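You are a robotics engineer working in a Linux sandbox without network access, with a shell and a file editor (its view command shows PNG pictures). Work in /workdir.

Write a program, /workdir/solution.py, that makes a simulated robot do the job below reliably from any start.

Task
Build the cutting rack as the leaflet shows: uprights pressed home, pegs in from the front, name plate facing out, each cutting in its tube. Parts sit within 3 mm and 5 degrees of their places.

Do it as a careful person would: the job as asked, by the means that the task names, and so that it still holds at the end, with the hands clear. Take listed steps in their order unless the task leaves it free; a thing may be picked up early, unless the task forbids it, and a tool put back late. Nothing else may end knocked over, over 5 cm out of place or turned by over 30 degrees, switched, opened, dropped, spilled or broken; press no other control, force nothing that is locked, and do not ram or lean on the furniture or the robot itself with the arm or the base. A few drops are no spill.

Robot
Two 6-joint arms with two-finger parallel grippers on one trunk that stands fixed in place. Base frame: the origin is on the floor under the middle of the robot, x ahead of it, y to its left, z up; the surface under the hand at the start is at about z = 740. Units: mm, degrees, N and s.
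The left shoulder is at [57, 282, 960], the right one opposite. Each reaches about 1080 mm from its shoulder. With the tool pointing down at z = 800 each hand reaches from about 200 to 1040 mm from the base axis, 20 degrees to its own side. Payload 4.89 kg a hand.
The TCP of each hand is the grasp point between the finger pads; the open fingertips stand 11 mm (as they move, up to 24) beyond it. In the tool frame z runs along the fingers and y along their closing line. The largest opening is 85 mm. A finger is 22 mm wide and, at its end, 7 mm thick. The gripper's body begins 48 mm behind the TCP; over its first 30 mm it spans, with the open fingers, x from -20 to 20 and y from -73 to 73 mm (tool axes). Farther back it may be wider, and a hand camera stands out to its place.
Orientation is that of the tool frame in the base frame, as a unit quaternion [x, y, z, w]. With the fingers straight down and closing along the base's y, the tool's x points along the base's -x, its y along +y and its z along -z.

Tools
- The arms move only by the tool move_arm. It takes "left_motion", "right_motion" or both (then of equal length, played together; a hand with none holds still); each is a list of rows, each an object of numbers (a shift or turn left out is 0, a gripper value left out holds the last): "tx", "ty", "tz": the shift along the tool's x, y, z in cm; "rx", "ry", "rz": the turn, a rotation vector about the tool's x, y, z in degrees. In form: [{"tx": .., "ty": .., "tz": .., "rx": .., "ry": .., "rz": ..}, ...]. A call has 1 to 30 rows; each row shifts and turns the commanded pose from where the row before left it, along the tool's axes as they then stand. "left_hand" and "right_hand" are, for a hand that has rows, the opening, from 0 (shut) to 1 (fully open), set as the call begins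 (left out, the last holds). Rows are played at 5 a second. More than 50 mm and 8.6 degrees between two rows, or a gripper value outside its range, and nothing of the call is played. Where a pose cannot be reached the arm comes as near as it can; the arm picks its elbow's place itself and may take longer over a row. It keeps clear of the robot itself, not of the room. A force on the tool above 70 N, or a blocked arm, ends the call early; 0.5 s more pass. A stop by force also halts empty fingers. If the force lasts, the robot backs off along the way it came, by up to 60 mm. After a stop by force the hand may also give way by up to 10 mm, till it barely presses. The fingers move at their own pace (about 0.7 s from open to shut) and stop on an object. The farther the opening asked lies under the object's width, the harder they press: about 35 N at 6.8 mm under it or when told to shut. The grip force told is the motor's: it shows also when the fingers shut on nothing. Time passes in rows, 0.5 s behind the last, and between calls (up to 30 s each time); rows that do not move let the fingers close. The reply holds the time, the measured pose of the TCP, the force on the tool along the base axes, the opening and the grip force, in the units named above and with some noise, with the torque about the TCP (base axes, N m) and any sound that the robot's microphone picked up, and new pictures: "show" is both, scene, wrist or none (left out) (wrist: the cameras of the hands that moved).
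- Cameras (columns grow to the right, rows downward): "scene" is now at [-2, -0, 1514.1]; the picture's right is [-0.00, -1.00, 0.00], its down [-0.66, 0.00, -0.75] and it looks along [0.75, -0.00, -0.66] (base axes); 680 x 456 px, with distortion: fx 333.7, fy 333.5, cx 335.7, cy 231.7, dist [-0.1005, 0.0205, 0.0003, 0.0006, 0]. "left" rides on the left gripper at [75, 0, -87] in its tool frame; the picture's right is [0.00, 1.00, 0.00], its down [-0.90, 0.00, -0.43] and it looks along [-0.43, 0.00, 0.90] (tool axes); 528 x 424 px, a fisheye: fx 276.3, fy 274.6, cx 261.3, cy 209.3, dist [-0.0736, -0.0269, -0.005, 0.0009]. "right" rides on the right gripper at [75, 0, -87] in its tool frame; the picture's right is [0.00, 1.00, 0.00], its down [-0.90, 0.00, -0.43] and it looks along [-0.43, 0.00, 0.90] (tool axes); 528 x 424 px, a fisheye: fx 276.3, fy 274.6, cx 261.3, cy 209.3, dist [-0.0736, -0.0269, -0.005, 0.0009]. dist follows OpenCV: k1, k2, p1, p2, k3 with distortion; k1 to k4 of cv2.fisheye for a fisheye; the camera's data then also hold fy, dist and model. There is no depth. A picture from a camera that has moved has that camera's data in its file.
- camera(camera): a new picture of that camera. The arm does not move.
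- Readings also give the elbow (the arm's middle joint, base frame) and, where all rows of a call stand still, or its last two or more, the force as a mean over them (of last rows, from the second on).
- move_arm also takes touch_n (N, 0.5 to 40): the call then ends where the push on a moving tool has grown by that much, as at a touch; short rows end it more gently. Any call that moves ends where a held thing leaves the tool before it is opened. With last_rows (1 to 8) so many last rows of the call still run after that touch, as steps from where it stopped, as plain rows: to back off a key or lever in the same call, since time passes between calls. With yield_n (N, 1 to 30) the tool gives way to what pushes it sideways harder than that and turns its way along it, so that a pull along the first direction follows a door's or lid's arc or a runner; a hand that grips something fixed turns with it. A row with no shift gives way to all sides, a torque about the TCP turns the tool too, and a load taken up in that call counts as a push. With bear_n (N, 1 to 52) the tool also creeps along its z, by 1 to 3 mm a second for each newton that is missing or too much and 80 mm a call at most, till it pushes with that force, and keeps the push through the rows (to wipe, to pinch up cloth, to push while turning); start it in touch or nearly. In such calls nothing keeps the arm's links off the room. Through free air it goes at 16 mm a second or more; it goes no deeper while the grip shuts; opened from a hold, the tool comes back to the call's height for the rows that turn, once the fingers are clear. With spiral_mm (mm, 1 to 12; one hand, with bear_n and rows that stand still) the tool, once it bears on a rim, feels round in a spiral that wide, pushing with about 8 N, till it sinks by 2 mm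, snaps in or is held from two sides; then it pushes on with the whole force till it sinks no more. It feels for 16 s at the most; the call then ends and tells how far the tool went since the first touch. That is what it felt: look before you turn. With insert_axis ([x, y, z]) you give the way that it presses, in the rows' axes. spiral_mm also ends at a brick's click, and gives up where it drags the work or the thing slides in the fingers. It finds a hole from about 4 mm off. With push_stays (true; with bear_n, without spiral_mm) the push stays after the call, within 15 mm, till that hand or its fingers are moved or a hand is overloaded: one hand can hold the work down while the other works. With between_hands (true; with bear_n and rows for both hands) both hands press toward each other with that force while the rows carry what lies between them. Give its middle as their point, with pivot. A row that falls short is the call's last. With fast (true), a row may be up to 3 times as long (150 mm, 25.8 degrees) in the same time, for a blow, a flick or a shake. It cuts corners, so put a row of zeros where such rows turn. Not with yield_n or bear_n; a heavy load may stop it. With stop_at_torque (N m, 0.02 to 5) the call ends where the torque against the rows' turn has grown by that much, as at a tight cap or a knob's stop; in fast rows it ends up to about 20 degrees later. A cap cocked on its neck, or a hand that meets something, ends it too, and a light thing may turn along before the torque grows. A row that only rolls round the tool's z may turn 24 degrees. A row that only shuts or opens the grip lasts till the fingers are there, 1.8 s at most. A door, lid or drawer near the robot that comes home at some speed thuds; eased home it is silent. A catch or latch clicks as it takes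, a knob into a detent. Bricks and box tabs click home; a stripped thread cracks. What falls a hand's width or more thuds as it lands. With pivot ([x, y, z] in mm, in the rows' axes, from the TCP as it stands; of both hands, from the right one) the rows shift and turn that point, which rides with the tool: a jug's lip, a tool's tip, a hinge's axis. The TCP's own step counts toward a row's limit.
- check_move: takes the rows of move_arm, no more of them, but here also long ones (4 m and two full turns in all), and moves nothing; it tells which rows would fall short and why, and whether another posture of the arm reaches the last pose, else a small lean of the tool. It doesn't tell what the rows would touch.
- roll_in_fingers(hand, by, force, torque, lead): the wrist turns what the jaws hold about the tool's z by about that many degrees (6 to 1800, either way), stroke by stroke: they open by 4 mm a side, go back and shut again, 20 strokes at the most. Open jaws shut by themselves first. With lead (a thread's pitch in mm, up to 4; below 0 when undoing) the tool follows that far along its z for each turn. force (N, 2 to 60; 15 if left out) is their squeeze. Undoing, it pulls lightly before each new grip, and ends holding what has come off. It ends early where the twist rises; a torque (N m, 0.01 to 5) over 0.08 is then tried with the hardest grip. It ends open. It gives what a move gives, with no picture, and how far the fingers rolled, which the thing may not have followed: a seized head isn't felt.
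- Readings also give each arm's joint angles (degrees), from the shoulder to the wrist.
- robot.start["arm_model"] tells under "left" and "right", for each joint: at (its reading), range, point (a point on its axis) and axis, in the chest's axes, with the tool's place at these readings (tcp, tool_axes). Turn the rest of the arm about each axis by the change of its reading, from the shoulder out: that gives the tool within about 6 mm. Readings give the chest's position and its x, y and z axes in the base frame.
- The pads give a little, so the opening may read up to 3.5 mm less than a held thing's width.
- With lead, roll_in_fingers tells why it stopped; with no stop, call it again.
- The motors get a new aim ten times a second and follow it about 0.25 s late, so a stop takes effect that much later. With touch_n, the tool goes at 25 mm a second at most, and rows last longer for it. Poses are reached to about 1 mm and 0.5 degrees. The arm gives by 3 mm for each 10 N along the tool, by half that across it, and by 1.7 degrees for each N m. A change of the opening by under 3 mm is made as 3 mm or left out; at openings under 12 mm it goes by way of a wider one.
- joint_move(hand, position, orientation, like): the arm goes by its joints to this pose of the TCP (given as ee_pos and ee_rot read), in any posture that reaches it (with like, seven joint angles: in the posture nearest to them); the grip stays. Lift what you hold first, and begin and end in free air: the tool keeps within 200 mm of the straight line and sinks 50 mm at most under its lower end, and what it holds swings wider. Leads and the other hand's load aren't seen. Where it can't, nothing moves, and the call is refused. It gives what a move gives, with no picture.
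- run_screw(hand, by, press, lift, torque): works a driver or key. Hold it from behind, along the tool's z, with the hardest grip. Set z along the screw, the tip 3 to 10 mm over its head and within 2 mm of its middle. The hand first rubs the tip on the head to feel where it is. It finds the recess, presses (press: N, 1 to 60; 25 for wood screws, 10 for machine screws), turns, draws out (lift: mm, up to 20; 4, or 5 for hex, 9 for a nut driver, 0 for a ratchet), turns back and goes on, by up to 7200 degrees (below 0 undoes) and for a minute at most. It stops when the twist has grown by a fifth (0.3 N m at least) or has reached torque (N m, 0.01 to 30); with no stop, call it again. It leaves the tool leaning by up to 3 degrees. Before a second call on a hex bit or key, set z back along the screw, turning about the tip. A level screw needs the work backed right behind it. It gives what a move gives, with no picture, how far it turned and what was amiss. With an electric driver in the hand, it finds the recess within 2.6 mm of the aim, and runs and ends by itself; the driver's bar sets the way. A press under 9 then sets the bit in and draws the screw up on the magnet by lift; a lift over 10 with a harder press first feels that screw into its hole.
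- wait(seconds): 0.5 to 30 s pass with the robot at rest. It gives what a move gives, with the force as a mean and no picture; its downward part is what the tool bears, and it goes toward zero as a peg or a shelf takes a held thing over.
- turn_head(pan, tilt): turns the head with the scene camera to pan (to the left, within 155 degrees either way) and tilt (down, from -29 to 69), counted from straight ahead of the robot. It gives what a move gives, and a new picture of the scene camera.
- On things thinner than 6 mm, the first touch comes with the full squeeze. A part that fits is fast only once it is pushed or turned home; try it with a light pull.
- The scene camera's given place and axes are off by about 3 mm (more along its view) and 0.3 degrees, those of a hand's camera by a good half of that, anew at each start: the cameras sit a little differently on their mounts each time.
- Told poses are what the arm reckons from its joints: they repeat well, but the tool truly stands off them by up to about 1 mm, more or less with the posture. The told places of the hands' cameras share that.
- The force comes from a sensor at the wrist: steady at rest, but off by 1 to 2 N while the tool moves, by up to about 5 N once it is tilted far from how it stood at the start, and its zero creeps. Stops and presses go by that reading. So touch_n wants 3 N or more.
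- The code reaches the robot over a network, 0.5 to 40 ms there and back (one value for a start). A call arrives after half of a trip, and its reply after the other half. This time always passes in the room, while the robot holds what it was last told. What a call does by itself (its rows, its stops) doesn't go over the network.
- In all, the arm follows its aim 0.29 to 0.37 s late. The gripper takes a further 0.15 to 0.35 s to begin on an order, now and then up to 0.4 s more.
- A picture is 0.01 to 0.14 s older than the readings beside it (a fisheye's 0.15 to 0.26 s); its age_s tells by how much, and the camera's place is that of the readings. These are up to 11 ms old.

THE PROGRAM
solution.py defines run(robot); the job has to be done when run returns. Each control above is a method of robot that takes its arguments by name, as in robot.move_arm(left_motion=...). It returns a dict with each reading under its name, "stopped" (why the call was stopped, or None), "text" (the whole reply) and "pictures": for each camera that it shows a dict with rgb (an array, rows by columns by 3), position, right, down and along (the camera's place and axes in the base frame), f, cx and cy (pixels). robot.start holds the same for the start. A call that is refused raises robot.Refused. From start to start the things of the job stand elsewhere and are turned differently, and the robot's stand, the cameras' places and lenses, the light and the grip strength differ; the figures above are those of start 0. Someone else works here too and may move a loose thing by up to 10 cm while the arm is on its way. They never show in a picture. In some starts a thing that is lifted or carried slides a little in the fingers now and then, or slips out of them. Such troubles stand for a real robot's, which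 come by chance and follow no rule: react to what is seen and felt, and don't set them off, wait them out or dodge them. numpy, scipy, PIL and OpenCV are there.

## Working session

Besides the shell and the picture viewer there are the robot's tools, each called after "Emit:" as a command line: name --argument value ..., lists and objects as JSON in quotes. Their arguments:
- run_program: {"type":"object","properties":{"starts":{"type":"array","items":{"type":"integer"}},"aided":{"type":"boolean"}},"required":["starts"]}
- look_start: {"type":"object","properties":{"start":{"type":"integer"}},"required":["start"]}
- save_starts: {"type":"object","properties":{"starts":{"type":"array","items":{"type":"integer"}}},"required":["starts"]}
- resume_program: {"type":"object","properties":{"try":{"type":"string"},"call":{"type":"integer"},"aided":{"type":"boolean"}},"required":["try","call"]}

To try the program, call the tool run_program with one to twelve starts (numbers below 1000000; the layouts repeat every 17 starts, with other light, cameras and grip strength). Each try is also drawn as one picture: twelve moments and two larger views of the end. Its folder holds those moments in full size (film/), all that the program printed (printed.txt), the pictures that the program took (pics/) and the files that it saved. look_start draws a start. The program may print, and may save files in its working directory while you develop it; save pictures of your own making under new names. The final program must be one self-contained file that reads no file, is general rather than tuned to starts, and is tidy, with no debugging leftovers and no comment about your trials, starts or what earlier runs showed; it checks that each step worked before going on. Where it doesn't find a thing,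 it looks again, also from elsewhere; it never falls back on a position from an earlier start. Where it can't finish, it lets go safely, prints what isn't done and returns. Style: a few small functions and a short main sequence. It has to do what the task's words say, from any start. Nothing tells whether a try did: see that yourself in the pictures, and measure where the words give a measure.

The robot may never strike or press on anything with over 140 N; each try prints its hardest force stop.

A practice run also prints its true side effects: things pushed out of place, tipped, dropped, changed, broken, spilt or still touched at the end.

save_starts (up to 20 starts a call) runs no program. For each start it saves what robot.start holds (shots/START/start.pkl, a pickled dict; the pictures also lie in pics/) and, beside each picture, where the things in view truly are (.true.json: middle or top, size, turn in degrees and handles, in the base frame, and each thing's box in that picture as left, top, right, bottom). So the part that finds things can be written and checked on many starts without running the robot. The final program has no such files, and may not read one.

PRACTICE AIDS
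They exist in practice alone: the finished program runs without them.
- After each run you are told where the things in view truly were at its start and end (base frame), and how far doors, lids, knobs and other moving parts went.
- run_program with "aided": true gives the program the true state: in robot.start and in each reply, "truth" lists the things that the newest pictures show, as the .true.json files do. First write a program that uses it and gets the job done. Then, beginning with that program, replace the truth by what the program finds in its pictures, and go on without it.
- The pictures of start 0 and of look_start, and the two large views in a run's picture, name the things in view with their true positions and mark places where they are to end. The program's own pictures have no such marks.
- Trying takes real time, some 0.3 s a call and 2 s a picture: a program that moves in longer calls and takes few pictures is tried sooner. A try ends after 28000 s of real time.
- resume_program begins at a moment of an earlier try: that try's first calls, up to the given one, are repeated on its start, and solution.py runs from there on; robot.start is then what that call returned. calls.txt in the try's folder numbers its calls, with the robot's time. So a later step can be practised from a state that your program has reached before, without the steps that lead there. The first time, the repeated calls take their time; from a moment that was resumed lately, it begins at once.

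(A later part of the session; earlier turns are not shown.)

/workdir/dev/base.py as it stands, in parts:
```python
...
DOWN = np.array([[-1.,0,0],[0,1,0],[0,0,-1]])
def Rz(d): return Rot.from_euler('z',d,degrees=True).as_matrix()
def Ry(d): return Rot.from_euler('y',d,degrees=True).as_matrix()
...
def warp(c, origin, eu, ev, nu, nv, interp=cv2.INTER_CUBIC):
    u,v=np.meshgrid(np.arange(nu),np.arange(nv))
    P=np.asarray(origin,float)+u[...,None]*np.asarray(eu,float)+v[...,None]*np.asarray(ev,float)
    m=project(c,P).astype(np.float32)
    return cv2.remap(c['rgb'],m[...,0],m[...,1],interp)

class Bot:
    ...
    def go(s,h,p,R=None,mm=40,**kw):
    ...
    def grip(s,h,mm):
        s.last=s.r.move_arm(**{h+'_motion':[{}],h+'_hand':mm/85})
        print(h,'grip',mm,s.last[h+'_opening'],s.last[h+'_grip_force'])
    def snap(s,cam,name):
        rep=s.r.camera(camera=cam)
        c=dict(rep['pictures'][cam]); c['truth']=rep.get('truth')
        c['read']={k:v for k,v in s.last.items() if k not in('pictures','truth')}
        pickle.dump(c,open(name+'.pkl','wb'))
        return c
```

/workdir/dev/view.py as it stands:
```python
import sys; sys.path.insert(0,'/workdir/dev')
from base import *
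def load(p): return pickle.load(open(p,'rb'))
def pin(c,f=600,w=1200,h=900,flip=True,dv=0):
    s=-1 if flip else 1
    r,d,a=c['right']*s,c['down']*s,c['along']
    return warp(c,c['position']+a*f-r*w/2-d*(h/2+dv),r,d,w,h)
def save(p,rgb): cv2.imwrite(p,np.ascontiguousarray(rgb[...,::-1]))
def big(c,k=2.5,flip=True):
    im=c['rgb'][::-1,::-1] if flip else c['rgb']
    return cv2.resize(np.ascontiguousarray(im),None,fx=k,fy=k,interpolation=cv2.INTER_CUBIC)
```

View /workdir/tmp/a.png

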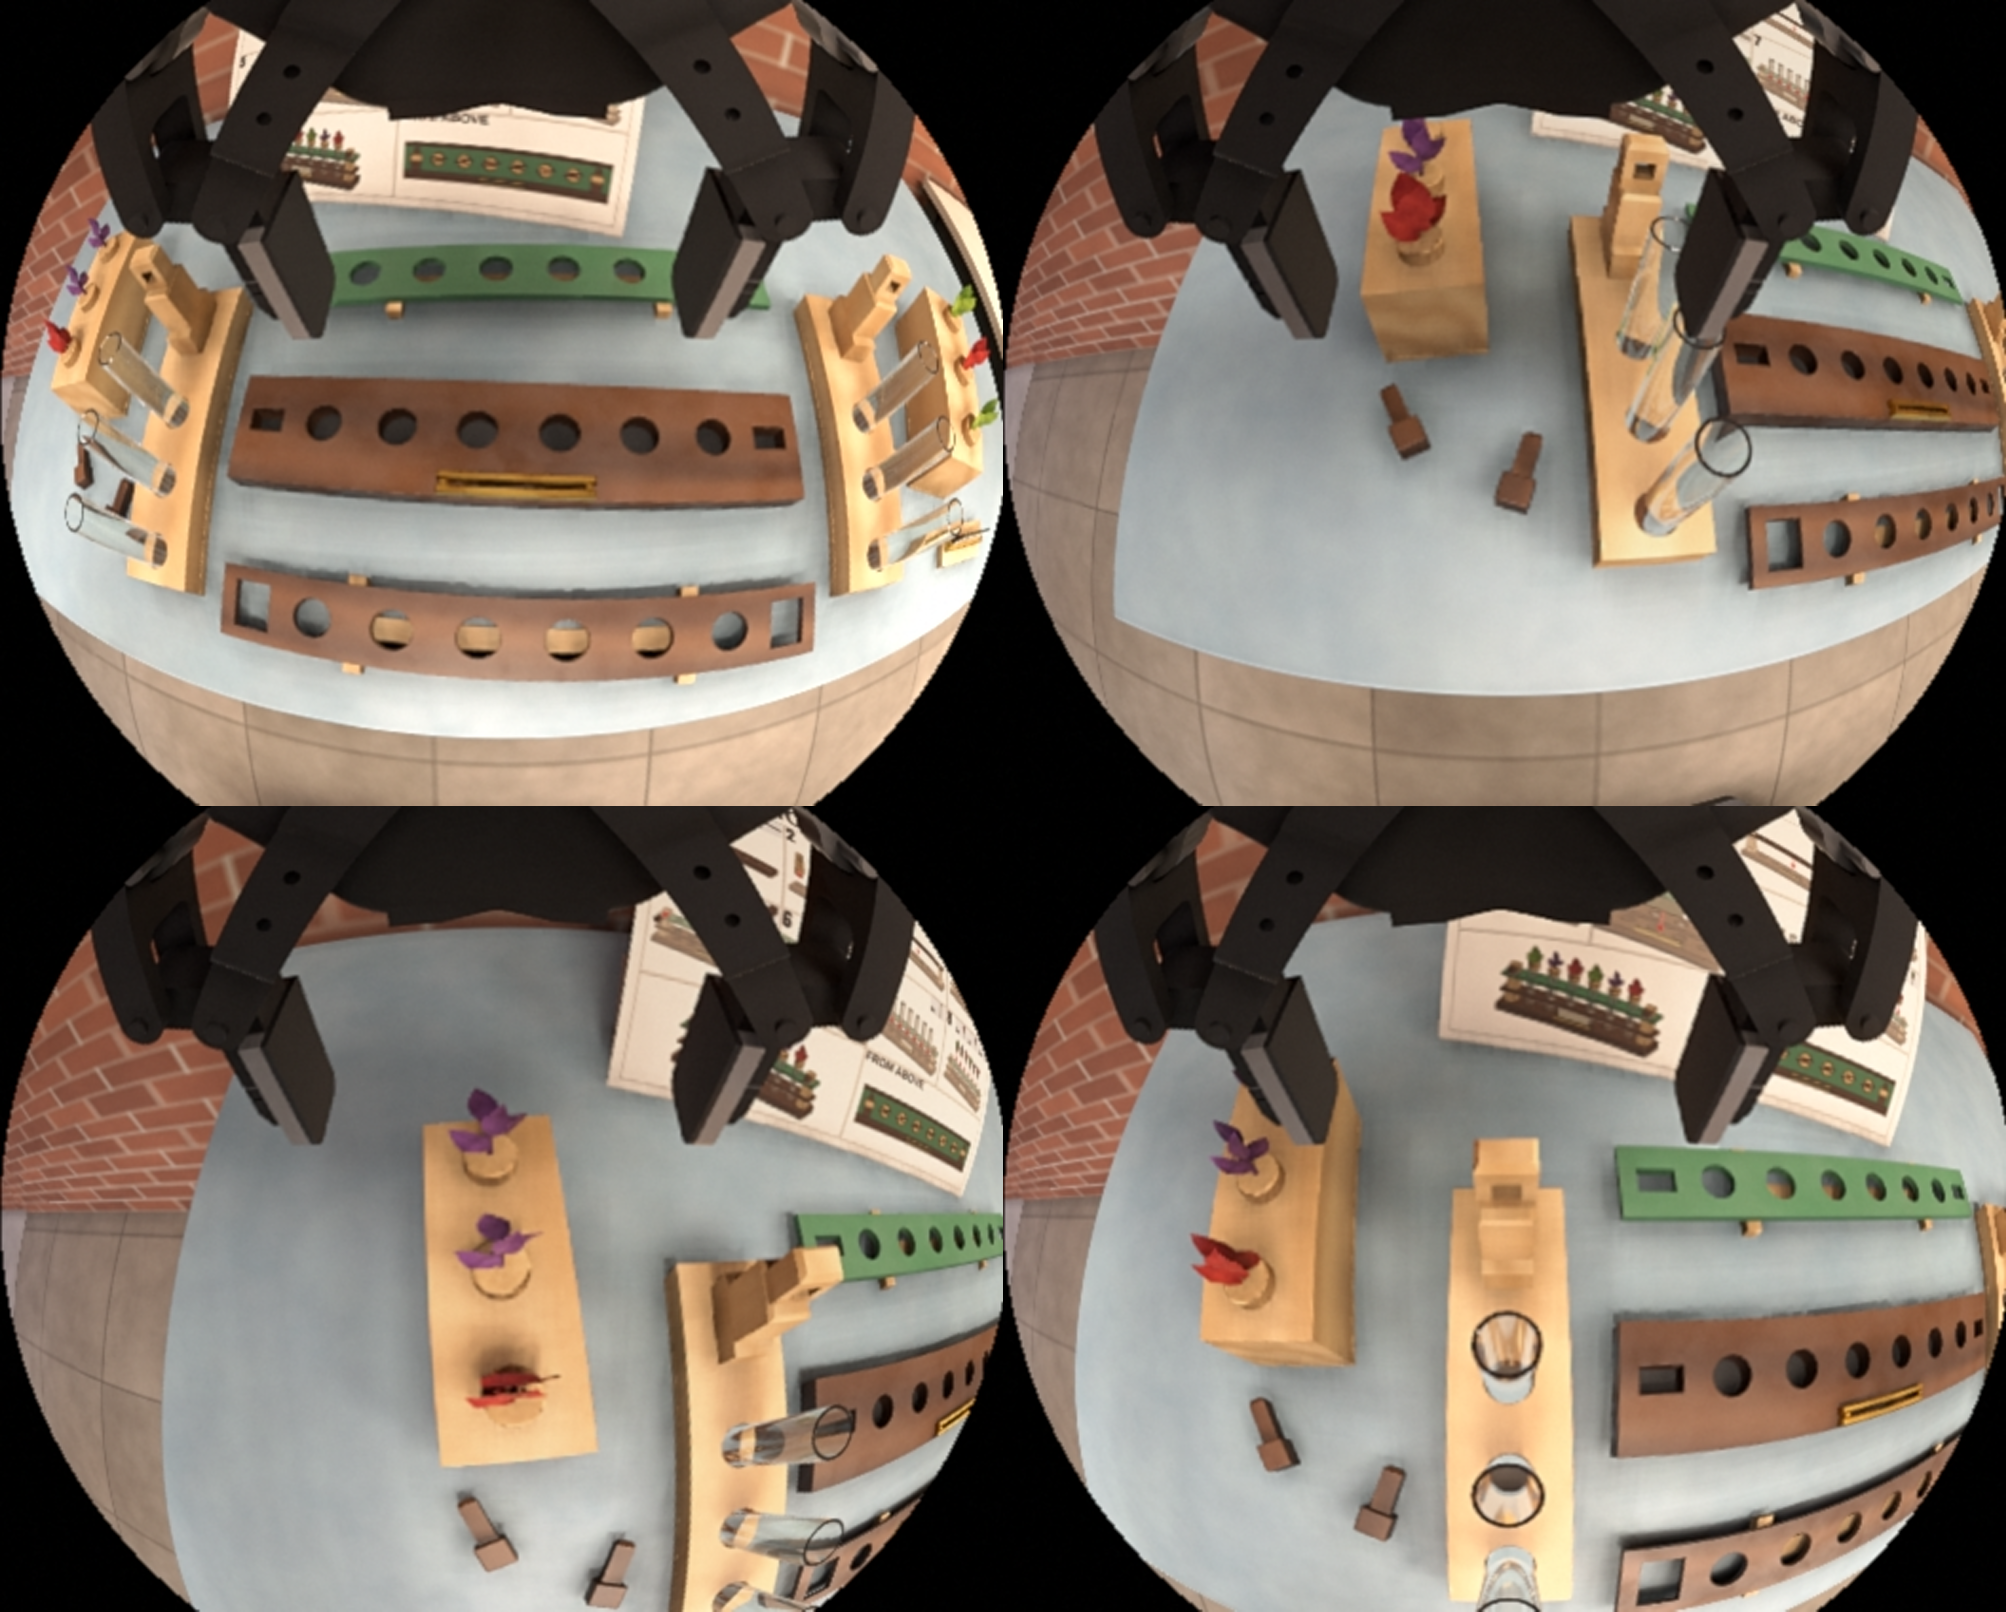

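View /workdir/tmp/b.png

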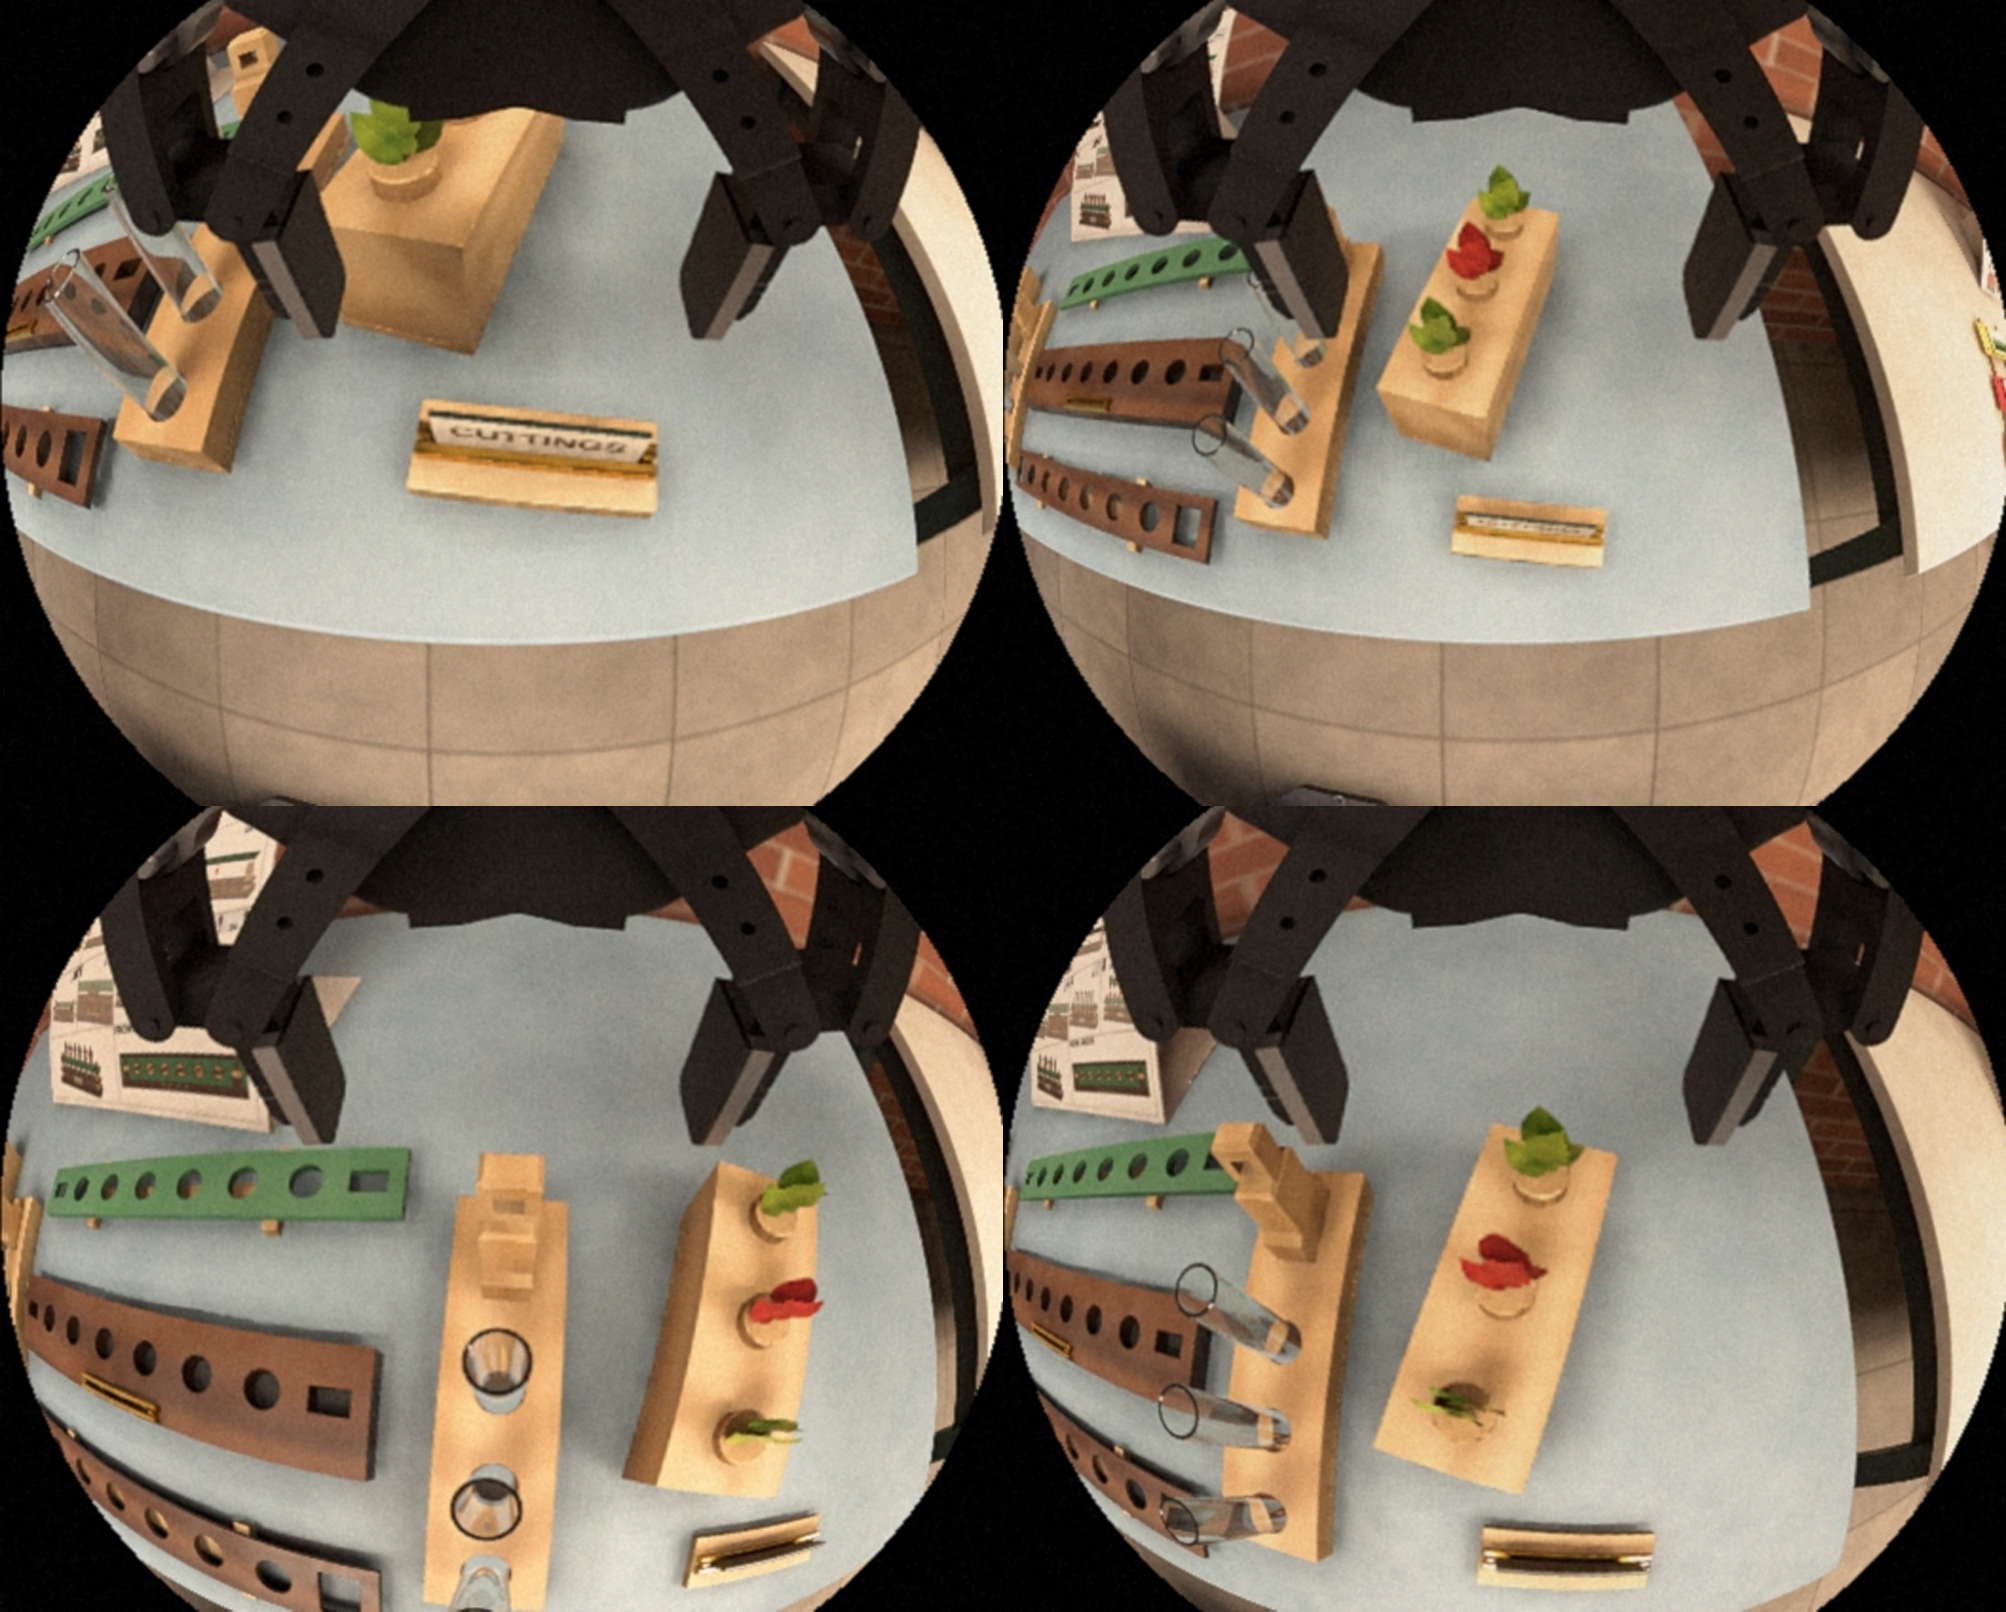

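View /workdir/runs/003_start0/film.png

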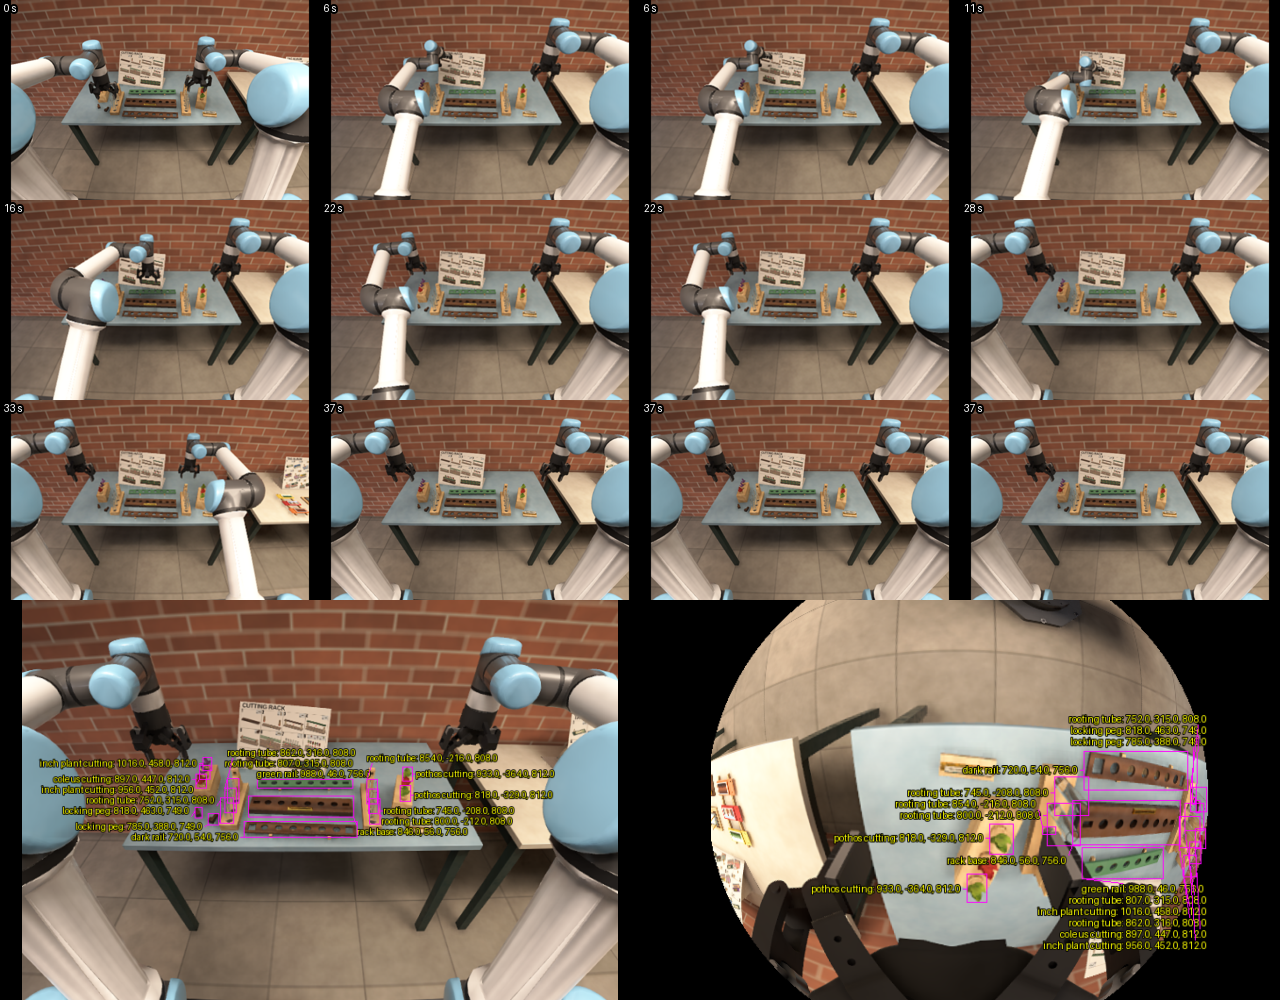

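```bash
cd /workdir; cat >> dev/view.py <<'E'
def plane(c,o,eu,ev,ur,vr,k=4,step=10):
    """picture of the plane o+u*eu+v*ev, u to the right, v up, with ticks"""
    eu=np.array(eu,float);ev=np.array(ev,float);o=np.array(o,float)
    nu,nv=int((ur[1]-ur[0])*k),int((vr[1]-vr[0])*k)
    im=warp(c,o+eu*ur[0]+ev*vr[1],eu/k,-ev/k,nu,nv).copy()
    for u in range(int(np.ceil(ur[0]/step))*step,int(ur[1]),step):
        for v in range(int(np.ceil(vr[0]/step))*step,int(vr[1]),step):
            cv2.circle(im,(int((u-ur[0])*k),int((vr[1]-v)*k)),1,(0,255,255),-1)
        if u%(2*step)==0: cv2.putText(im,str(u),(int((u-ur[0])*k)-8,12),0,0.4,(255,0,255),1)
    for v in range(int(np.ceil(vr[0]/step))*step,int(vr[1]),step):
        if v%(2*step)==0: cv2.putText(im,str(v),(2,int((vr[1]-v)*k)+4),0,0.4,(255,0,255),1)
    return im
def topv(c,x,y,z,yaw,ur,vr,k=4,step=10):
    R=Rz(yaw); return plane(c,[x,y,z],R[:,0],R[:,1],ur,vr,k,step)
def stack(ims,axis=0):
    m=max(i.shape[1-axis] for i in ims)
    o=[]
    for i in ims:
        pad=[(0,0)]*3; pad[1-axis]=(0,m-i.shape[1-axis]); o.append(np.pad(i,pad))
    return np.concatenate(o,axis)
E
python3 - <<'E'
import sys; sys.path.insert(0,'/workdir/dev')
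from view import *
r='/workdir/runs/003_start0/'
c=load(r+'top0.pkl')
a=[topv(c,846,56,764,-93,(-220,220),(-55,55)),topv(c,720,54,760,-93,(-220,220),(-45,45)),topv(c,988,46,760,-90,(-220,220),(-45,45))]
c=load(r+'top4.pkl'); 
a.append(topv(c,807,315,770,0,(-120,220),(-50,50)))
a.append(topv(load(r+'rtop2.pkl'),800,-212,770,-4,(-120,220),(-50,50)))
save('/workdir/tmp/a.png',stack(a))
E
```

```text
(no output)
```

View /workdir/tmp/a.png

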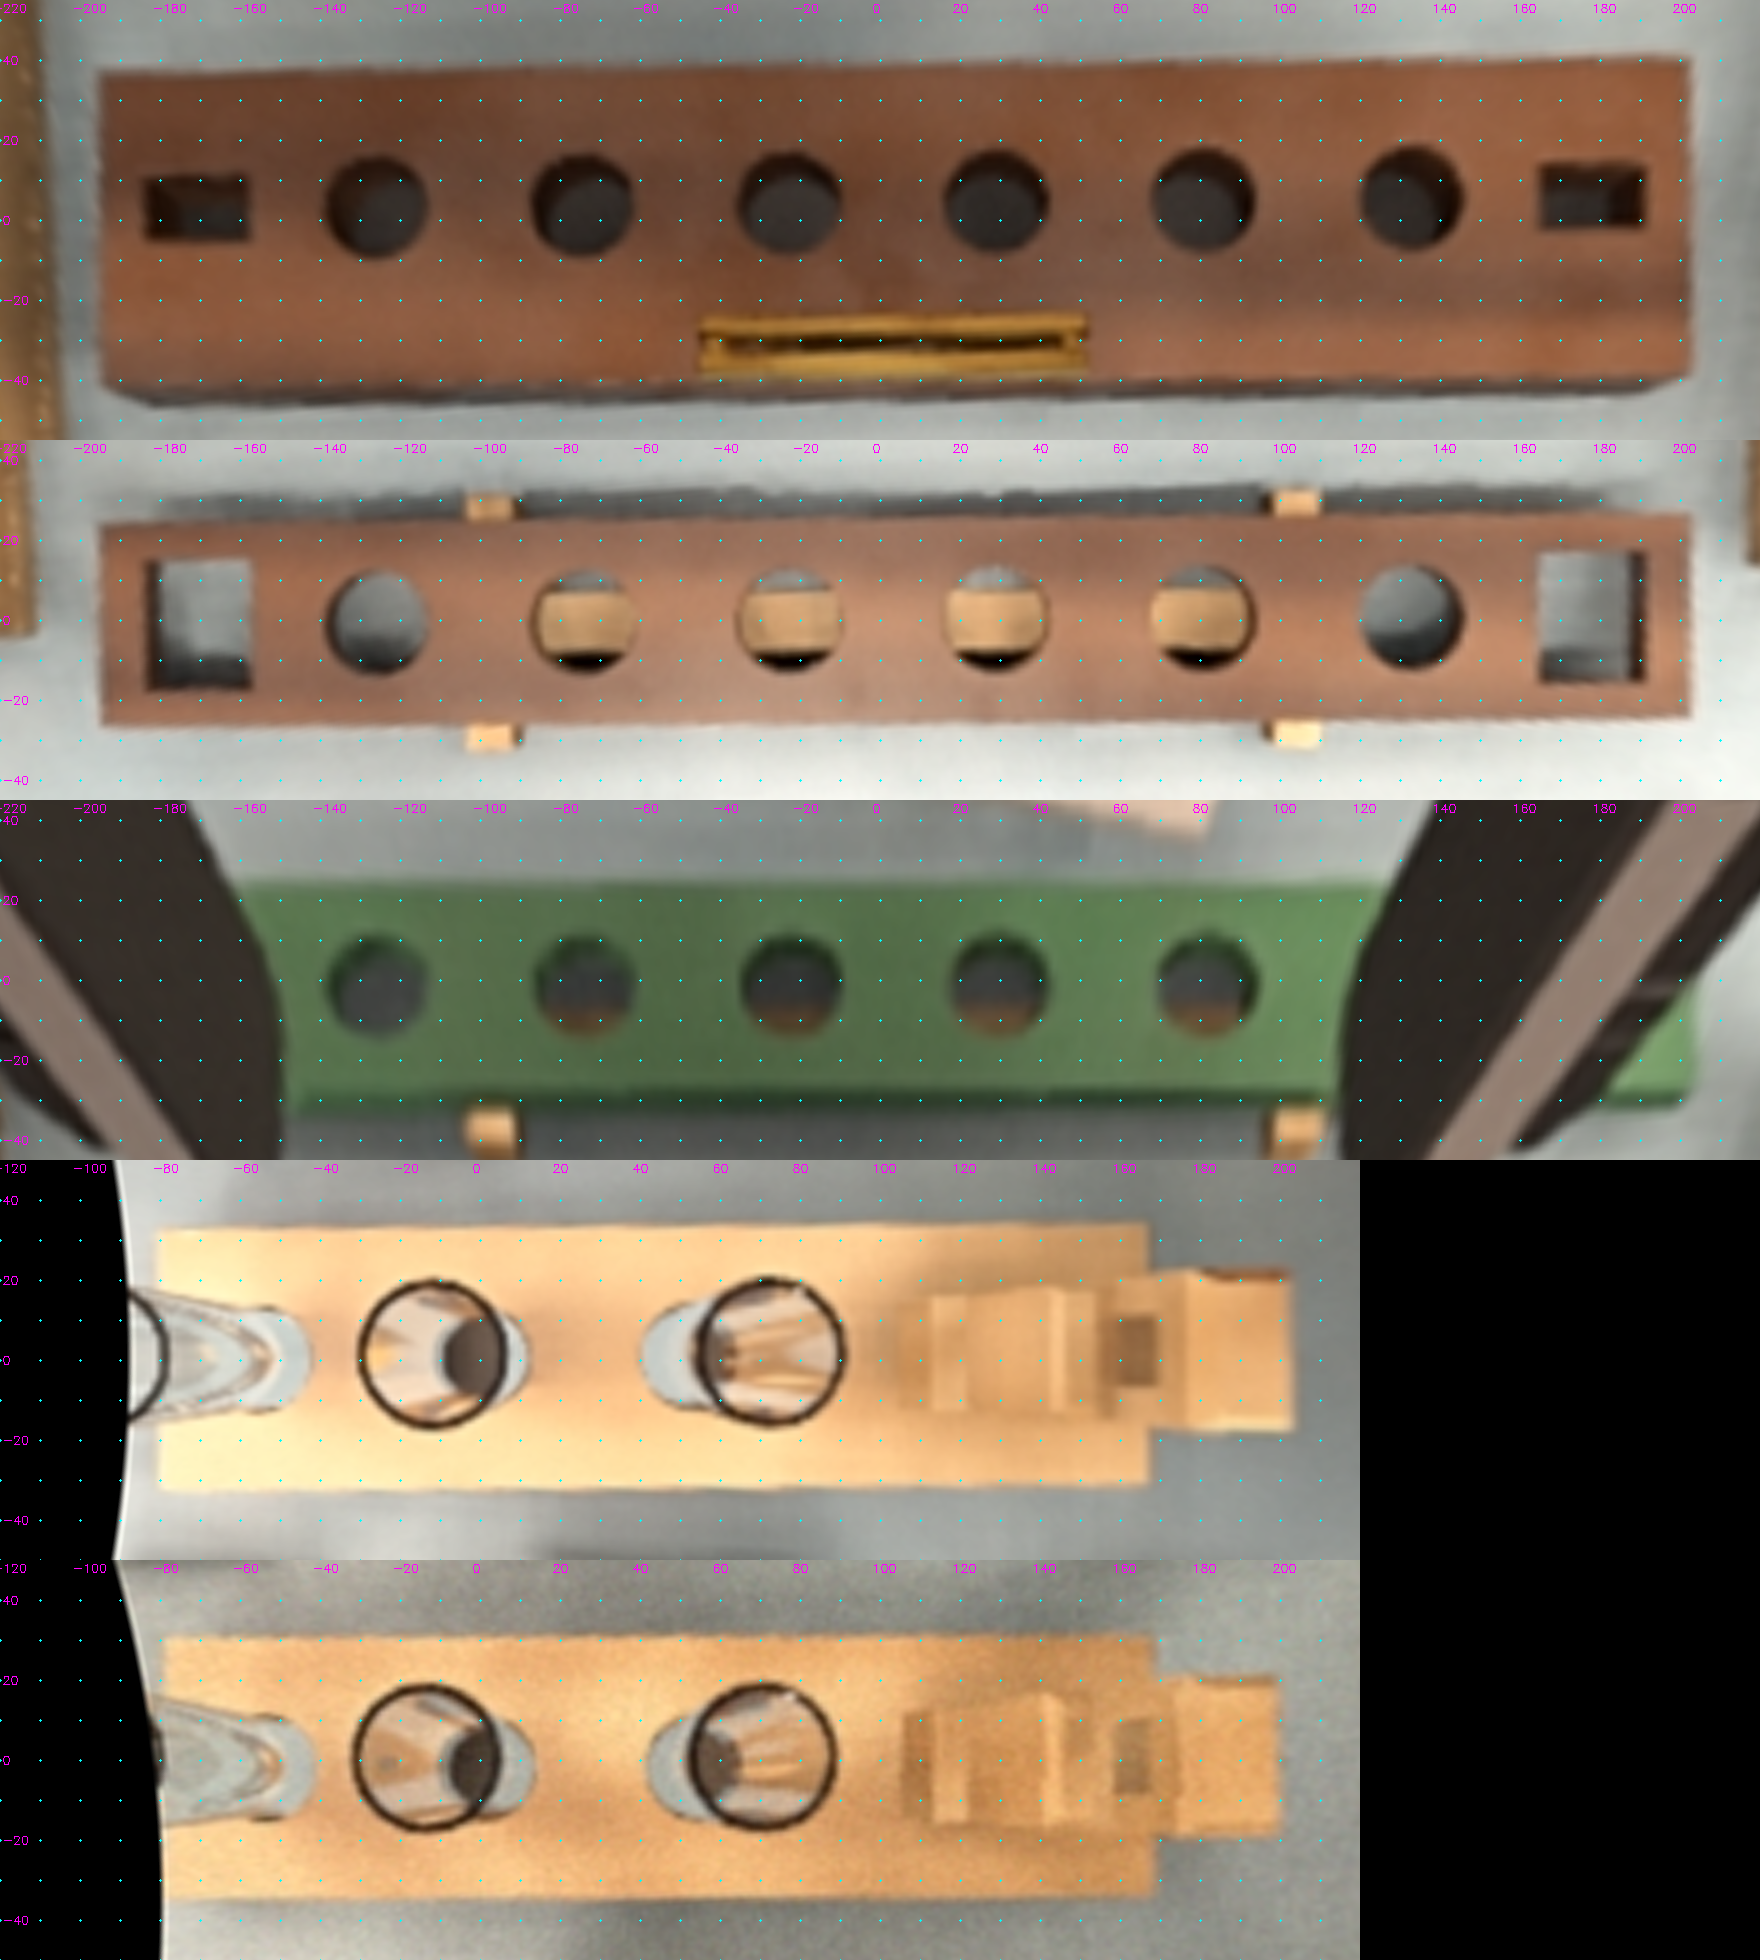

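```bash
cd /workdir; cat > dev/e2.py <<'E'
CAM=np.array([75,0,-87.])
def look(b,h,target,yaw,pitch,dist,name,off=8):
    R=Rz(yaw)@Ry(-pitch)@DOWN
    d=Rz(yaw)@Ry(-(pitch+25.5-off))@np.array([0,0,-1.])
    b.go(h,np.array(target)-d*dist-R@CAM,R)
    b.snap(h,name)
def run(robot):
    b=Bot(robot)
    b.go('right',[650,-400,1100],DOWN)
    for i,(yaw,z) in enumerate([(0,930),(0,830),(45,900),(90,900),(90,830),(140,900),(-45,900),(-90,900),(-90,830),(-140,900)]):
        b.go('left',[820,70,max(z,900)],Rz(yaw)@DOWN)
        if z<900: b.go('left',[820,70,z],Rz(yaw)@DOWN)
        b.snap('left',f'calL{i}')
    b.go('left',[820,70,960],Rz(-20)@DOWN)
    b.go('left',[820,70,960],Rz(60)@DOWN)
    look(b,'left',[930,316,830],80,30,190,'upL0')
    look(b,'left',[930,316,830],50,30,200,'upL1')
    b.go('left',[820,250,1000],Rz(0)@DOWN)
    look(b,'left',[930,316,830],0,20,220,'upL2')
    b.go('left',[700,450,1000],Rz(0)@DOWN)
    look(b,'left',[897,447,835],0,40,170,'cutL0')
    look(b,'left',[897,447,835],-40,35,170,'cutL1')
    b.go('left',[760,500,950],Rz(0)@DOWN)
    look(b,'left',[818,463,749],0,0,150,'peg0')
    look(b,'left',[818,463,749],-50,20,150,'peg1')
    b.go('left',[700,450,1000],Rz(0)@DOWN)
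    b.go('left',[650,400,1100],DOWN)
    for i,(yaw,z) in enumerate([(0,930),(0,830),(45,900),(90,900),(90,830),(140,900),(-45,900),(-90,900),(-90,830),(-140,900)]):
        b.go('right',[810,20,max(z,900)],Rz(yaw)@DOWN)
        if z<900: b.go('right',[810,20,z],Rz(yaw)@DOWN)
        b.snap('right',f'calR{i}')
    b.go('right',[780,20,980],Rz(-20)@DOWN)
    b.go('right',[700,-380,980],DOWN)
    look(b,'right',[722,-373,765],0,0,160,'plate0',off=25)
    look(b,'right',[722,-373,765],0,30,160,'plate1')
    look(b,'right',[722,-373,765],60,20,170,'plate2')
    b.go('right',[700,-400,950],DOWN)
    look(b,'right',[818,-329,835],0,40,170,'cutR0')
    b.go('right',[650,-400,1100],DOWN)
    # look at the left gripper with the right camera
    b.go('left',[700,120,1000],DOWN)
    for o in (85,58,25):
        b.grip('left',o)
        look(b,'right',[700,120,1060],90,60,300,f'gripx{o}',off=5)
    b.go('left',[700,120,1000],Rz(-90)@DOWN)
    for o in (25,58,85,0):
        b.grip('left',o)
        b.snap('right',f'gripy{o}')
        b.snap('left',f'own{o}')
E
cat dev/base.py dev/e2.py > solution.py
```

```text
(no output)
```

Emit:
run_program --starts '[0]' --aided true

```text
start 0: the program ran to its end; ended at 98 s after 103 calls; force stops 0; side effects: none; picture: runs/004_start0/film.png
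truly, at the start (base frame, mm): rack base middle [846.0, 56.0, 756.0], turned -93.0 degrees; locking peg middle [785.0, 388.0, 749.0], turned -108.0 degrees; locking peg middle [818.0, 463.0, 749.0], turned -63.0 degrees; dark rail middle [720.0, 54.0, 756.0], turned -93.0 degrees; green rail middle [988.0, 46.0, 756.0], turned -90.0 degrees; rooting tube middle [752.0, 315.0, 808.0], turned -90.0 degrees; pothos cutting middle [818.0, -329.0, 812.0], turned -107.0 degrees; rooting tube middle [807.0, 315.0, 808.0], turned -90.0 degrees; inch plant cutting middle [1016.0, 458.0, 812.0], turned -85.0 degrees; rooting tube middle [862.0, 316.0, 808.0], turned -90.0 degrees; coleus cutting middle [897.0, 447.0, 812.0], turned -85.0 degrees; rooting tube middle [745.0, -208.0, 808.0], turned -94.0 degrees; pothos cutting middle [933.0, -364.0, 812.0], turned -107.0 degrees; rooting tube middle [800.0, -212.0, 808.0], turned -94.0 degrees; inch plant cutting middle [956.0, 452.0, 812.0], turned -85.0 degrees; rooting tube middle [854.0, -216.0, 808.0], turned -94.0 degrees
truly, at the end (base frame, mm): rack base middle [846.0, 56.0, 756.0], turned -93.0 degrees; locking peg middle [785.0, 388.0, 749.0], turned -108.0 degrees; locking peg middle [818.0, 463.0, 749.0], turned -63.0 degrees; dark rail middle [720.0, 54.0, 756.0], turned -93.0 degrees; green rail middle [988.0, 46.0, 756.0], turned -90.0 degrees; rooting tube middle [752.0, 315.0, 808.0], turned -90.0 degrees; pothos cutting middle [822.0, -337.0, 812.0], turned -105.0 degrees; rooting tube middle [807.0, 315.0, 808.0], turned -90.0 degrees; inch plant cutting middle [1016.0, 457.0, 812.0], turned -83.0 degrees; rooting tube middle [862.0, 316.0, 808.0], turned -90.0 degrees; coleus cutting middle [897.0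, 442.0, 812.0], turned -83.0 degrees; rooting tube middle [745.0, -203.0, 808.0], turned -79.0 degrees; pothos cutting middle [938.0, -369.0, 812.0], turned -105.0 degrees; rooting tube middle [799.0, -272.0, 771.0], turned 142.0 degrees; inch plant cutting middle [956.0, 449.0, 812.0], turned -83.0 degrees; rooting tube middle [853.0, -211.0, 808.0], turned -92.0 degrees
ight go [810  20 900] err [-1.2  1.6 -0.3] rot [ -0.35  -0.52 -72.98] F [-0.6, 0.5, -0.1] J [21.8, 60.2, 0.0, 34.1, 94.2, 90.6, -175.2] t 63.4
right go [810  20 830] err [-1.3  2.9 69.8] rot [ -0.35  -0.52 -72.98] F [-1.3, 0.5, 0.3] J [21.9, 60.3, 0.0, 33.9, 94.1, 90.6, -175.1] t 64.2
right go [810  20 900] err [-1.4  3.8 -0.3] rot [ -0.5   -0.31 -22.98] F [-1.0, 1.1, 0.4] J [22.0, 60.4, 0.0, 33.6, 94.0, 90.6, -175.0] t 65.0
right go [780  20 980] err [ 27.4   3.8 -80.3] rot [   0.44   -0.99 -142.5 ] F [-1.1, -0.3, 0.2] J [22.0, 59.8, 0.0, 35.0, 95.2, 90.7, -175.5] t 65.9
right go [ 700 -380  980] err [107.6 403.8 -80.2] rot [   0.66   -0.99 -162.5 ] F [-0.6, 0.0, 0.4] J [22.0, 59.8, 0.0, 35.0, 95.2, 90.7, -175.5] t 66.7
right go [ 795.6 -373.   838. ] err [ 11.  395.9  61.8] rot [   0.66   -1.64 -162.5 ] F [-1.3, 0.7, 0.6] J [22.1, 59.7, 0.0, 35.1, 95.0, 91.2, -175.4] t 67.4
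right go [ 712.5 -373.   835.3] err [ 94.1 395.8  64.4] rot [  42.76    4.89 -157.02] F [-1.0, 0.4, 0.4] J [22.1, 59.7, 0.0, 35.1, 95.0, 91.2, -175.4] t 68.3
right go [ 720.4 -375.8  843.8] err [-1.3 -0.2  0.4] rot [-0.26  0.06 -0.12] F [1.3, -0.9, 0.1] J [-15.0, 30.3, 0.0, 102.1, 137.8, 71.0, -74.0] t 72.5
right go [ 700 -400  950] err [ 0.6 -0.2  0.5] rot [ 0.11 -0.11  0.  ] F [-0.7, 1.1, -0.7] J [-10.3, 23.2, 0.0, 90.6, 113.9, 89.9, -10.4] t 74.7
right go [ 788.  -329.   907.9] err [ 0.  -0.1  0.4] rot [-0.18  0.27 -0.19] F [0.0, 2.1, -2.0] J [-4.2, 31.9, 0.0, 105.8, 177.3, 87.6, -3.3] t 76.3
right go [ 650 -400 1100] err [-0.8 -1.4 -1.2] rot [ 0.34 -0.34  0.11] F [-0.6, 0.7, -0.4] J [-11.5, 11.2, 0.0, 84.2, 95.6, 89.6, -11.6] t 78.5
left go [ 700  120 1000] err [-0.3  0.4 -0.4] rot [0.23 0.   0.23] F [0.3, -0.2, -0.5] J [14.2, 29.9, 0.0, 72.9, 102.7, 90.1, 14.4] t 80.8
left grip 85 85.2 0.0
right go [ 700.  -63. 1131.] err [ 0.3 -0.1 -1.2] rot [-0.31  0.54  0.03] F [4.1, -5.5, 1.3] J [1.3, 23.0, 0.0, 82.0, 106.6, 30.4, -87.6] t 84.8
left grip 58 58.4 0.0
right go [ 700.  -63. 1131.] err [-0.4  0.4 -0.4] rot [0.16 0.07 0.04] F [4.2, -4.9, 1.6] J [1.2, 22.8, 0.0, 82.7, 107.6, 29.9, -87.5] t 87.0
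left grip 25 25.2 0.1
right go [ 700.  -63. 1131.] err [0.4 0.3 0.3] rot [ 0.2  -0.03 -0.11] F [4.2, -5.0, 1.3] J [1.2, 22.9, 0.0, 82.4, 107.4, 29.8, -87.6] t 89.2
left go [ 700  120 1000] err [-0.3  0.5  0. ] rot [-0.16 -0.   -0.16] F [0.5, -0.3, -0.5] J [14.1, 29.8, 0.0, 73.0, 102.7, 89.9, -76.1] t 92.2
left grip 25 25.2 0.1
left grip 58 58.4 0.0
left grip 85 85.2 0.0
left grip 0 0.0 28.5
```

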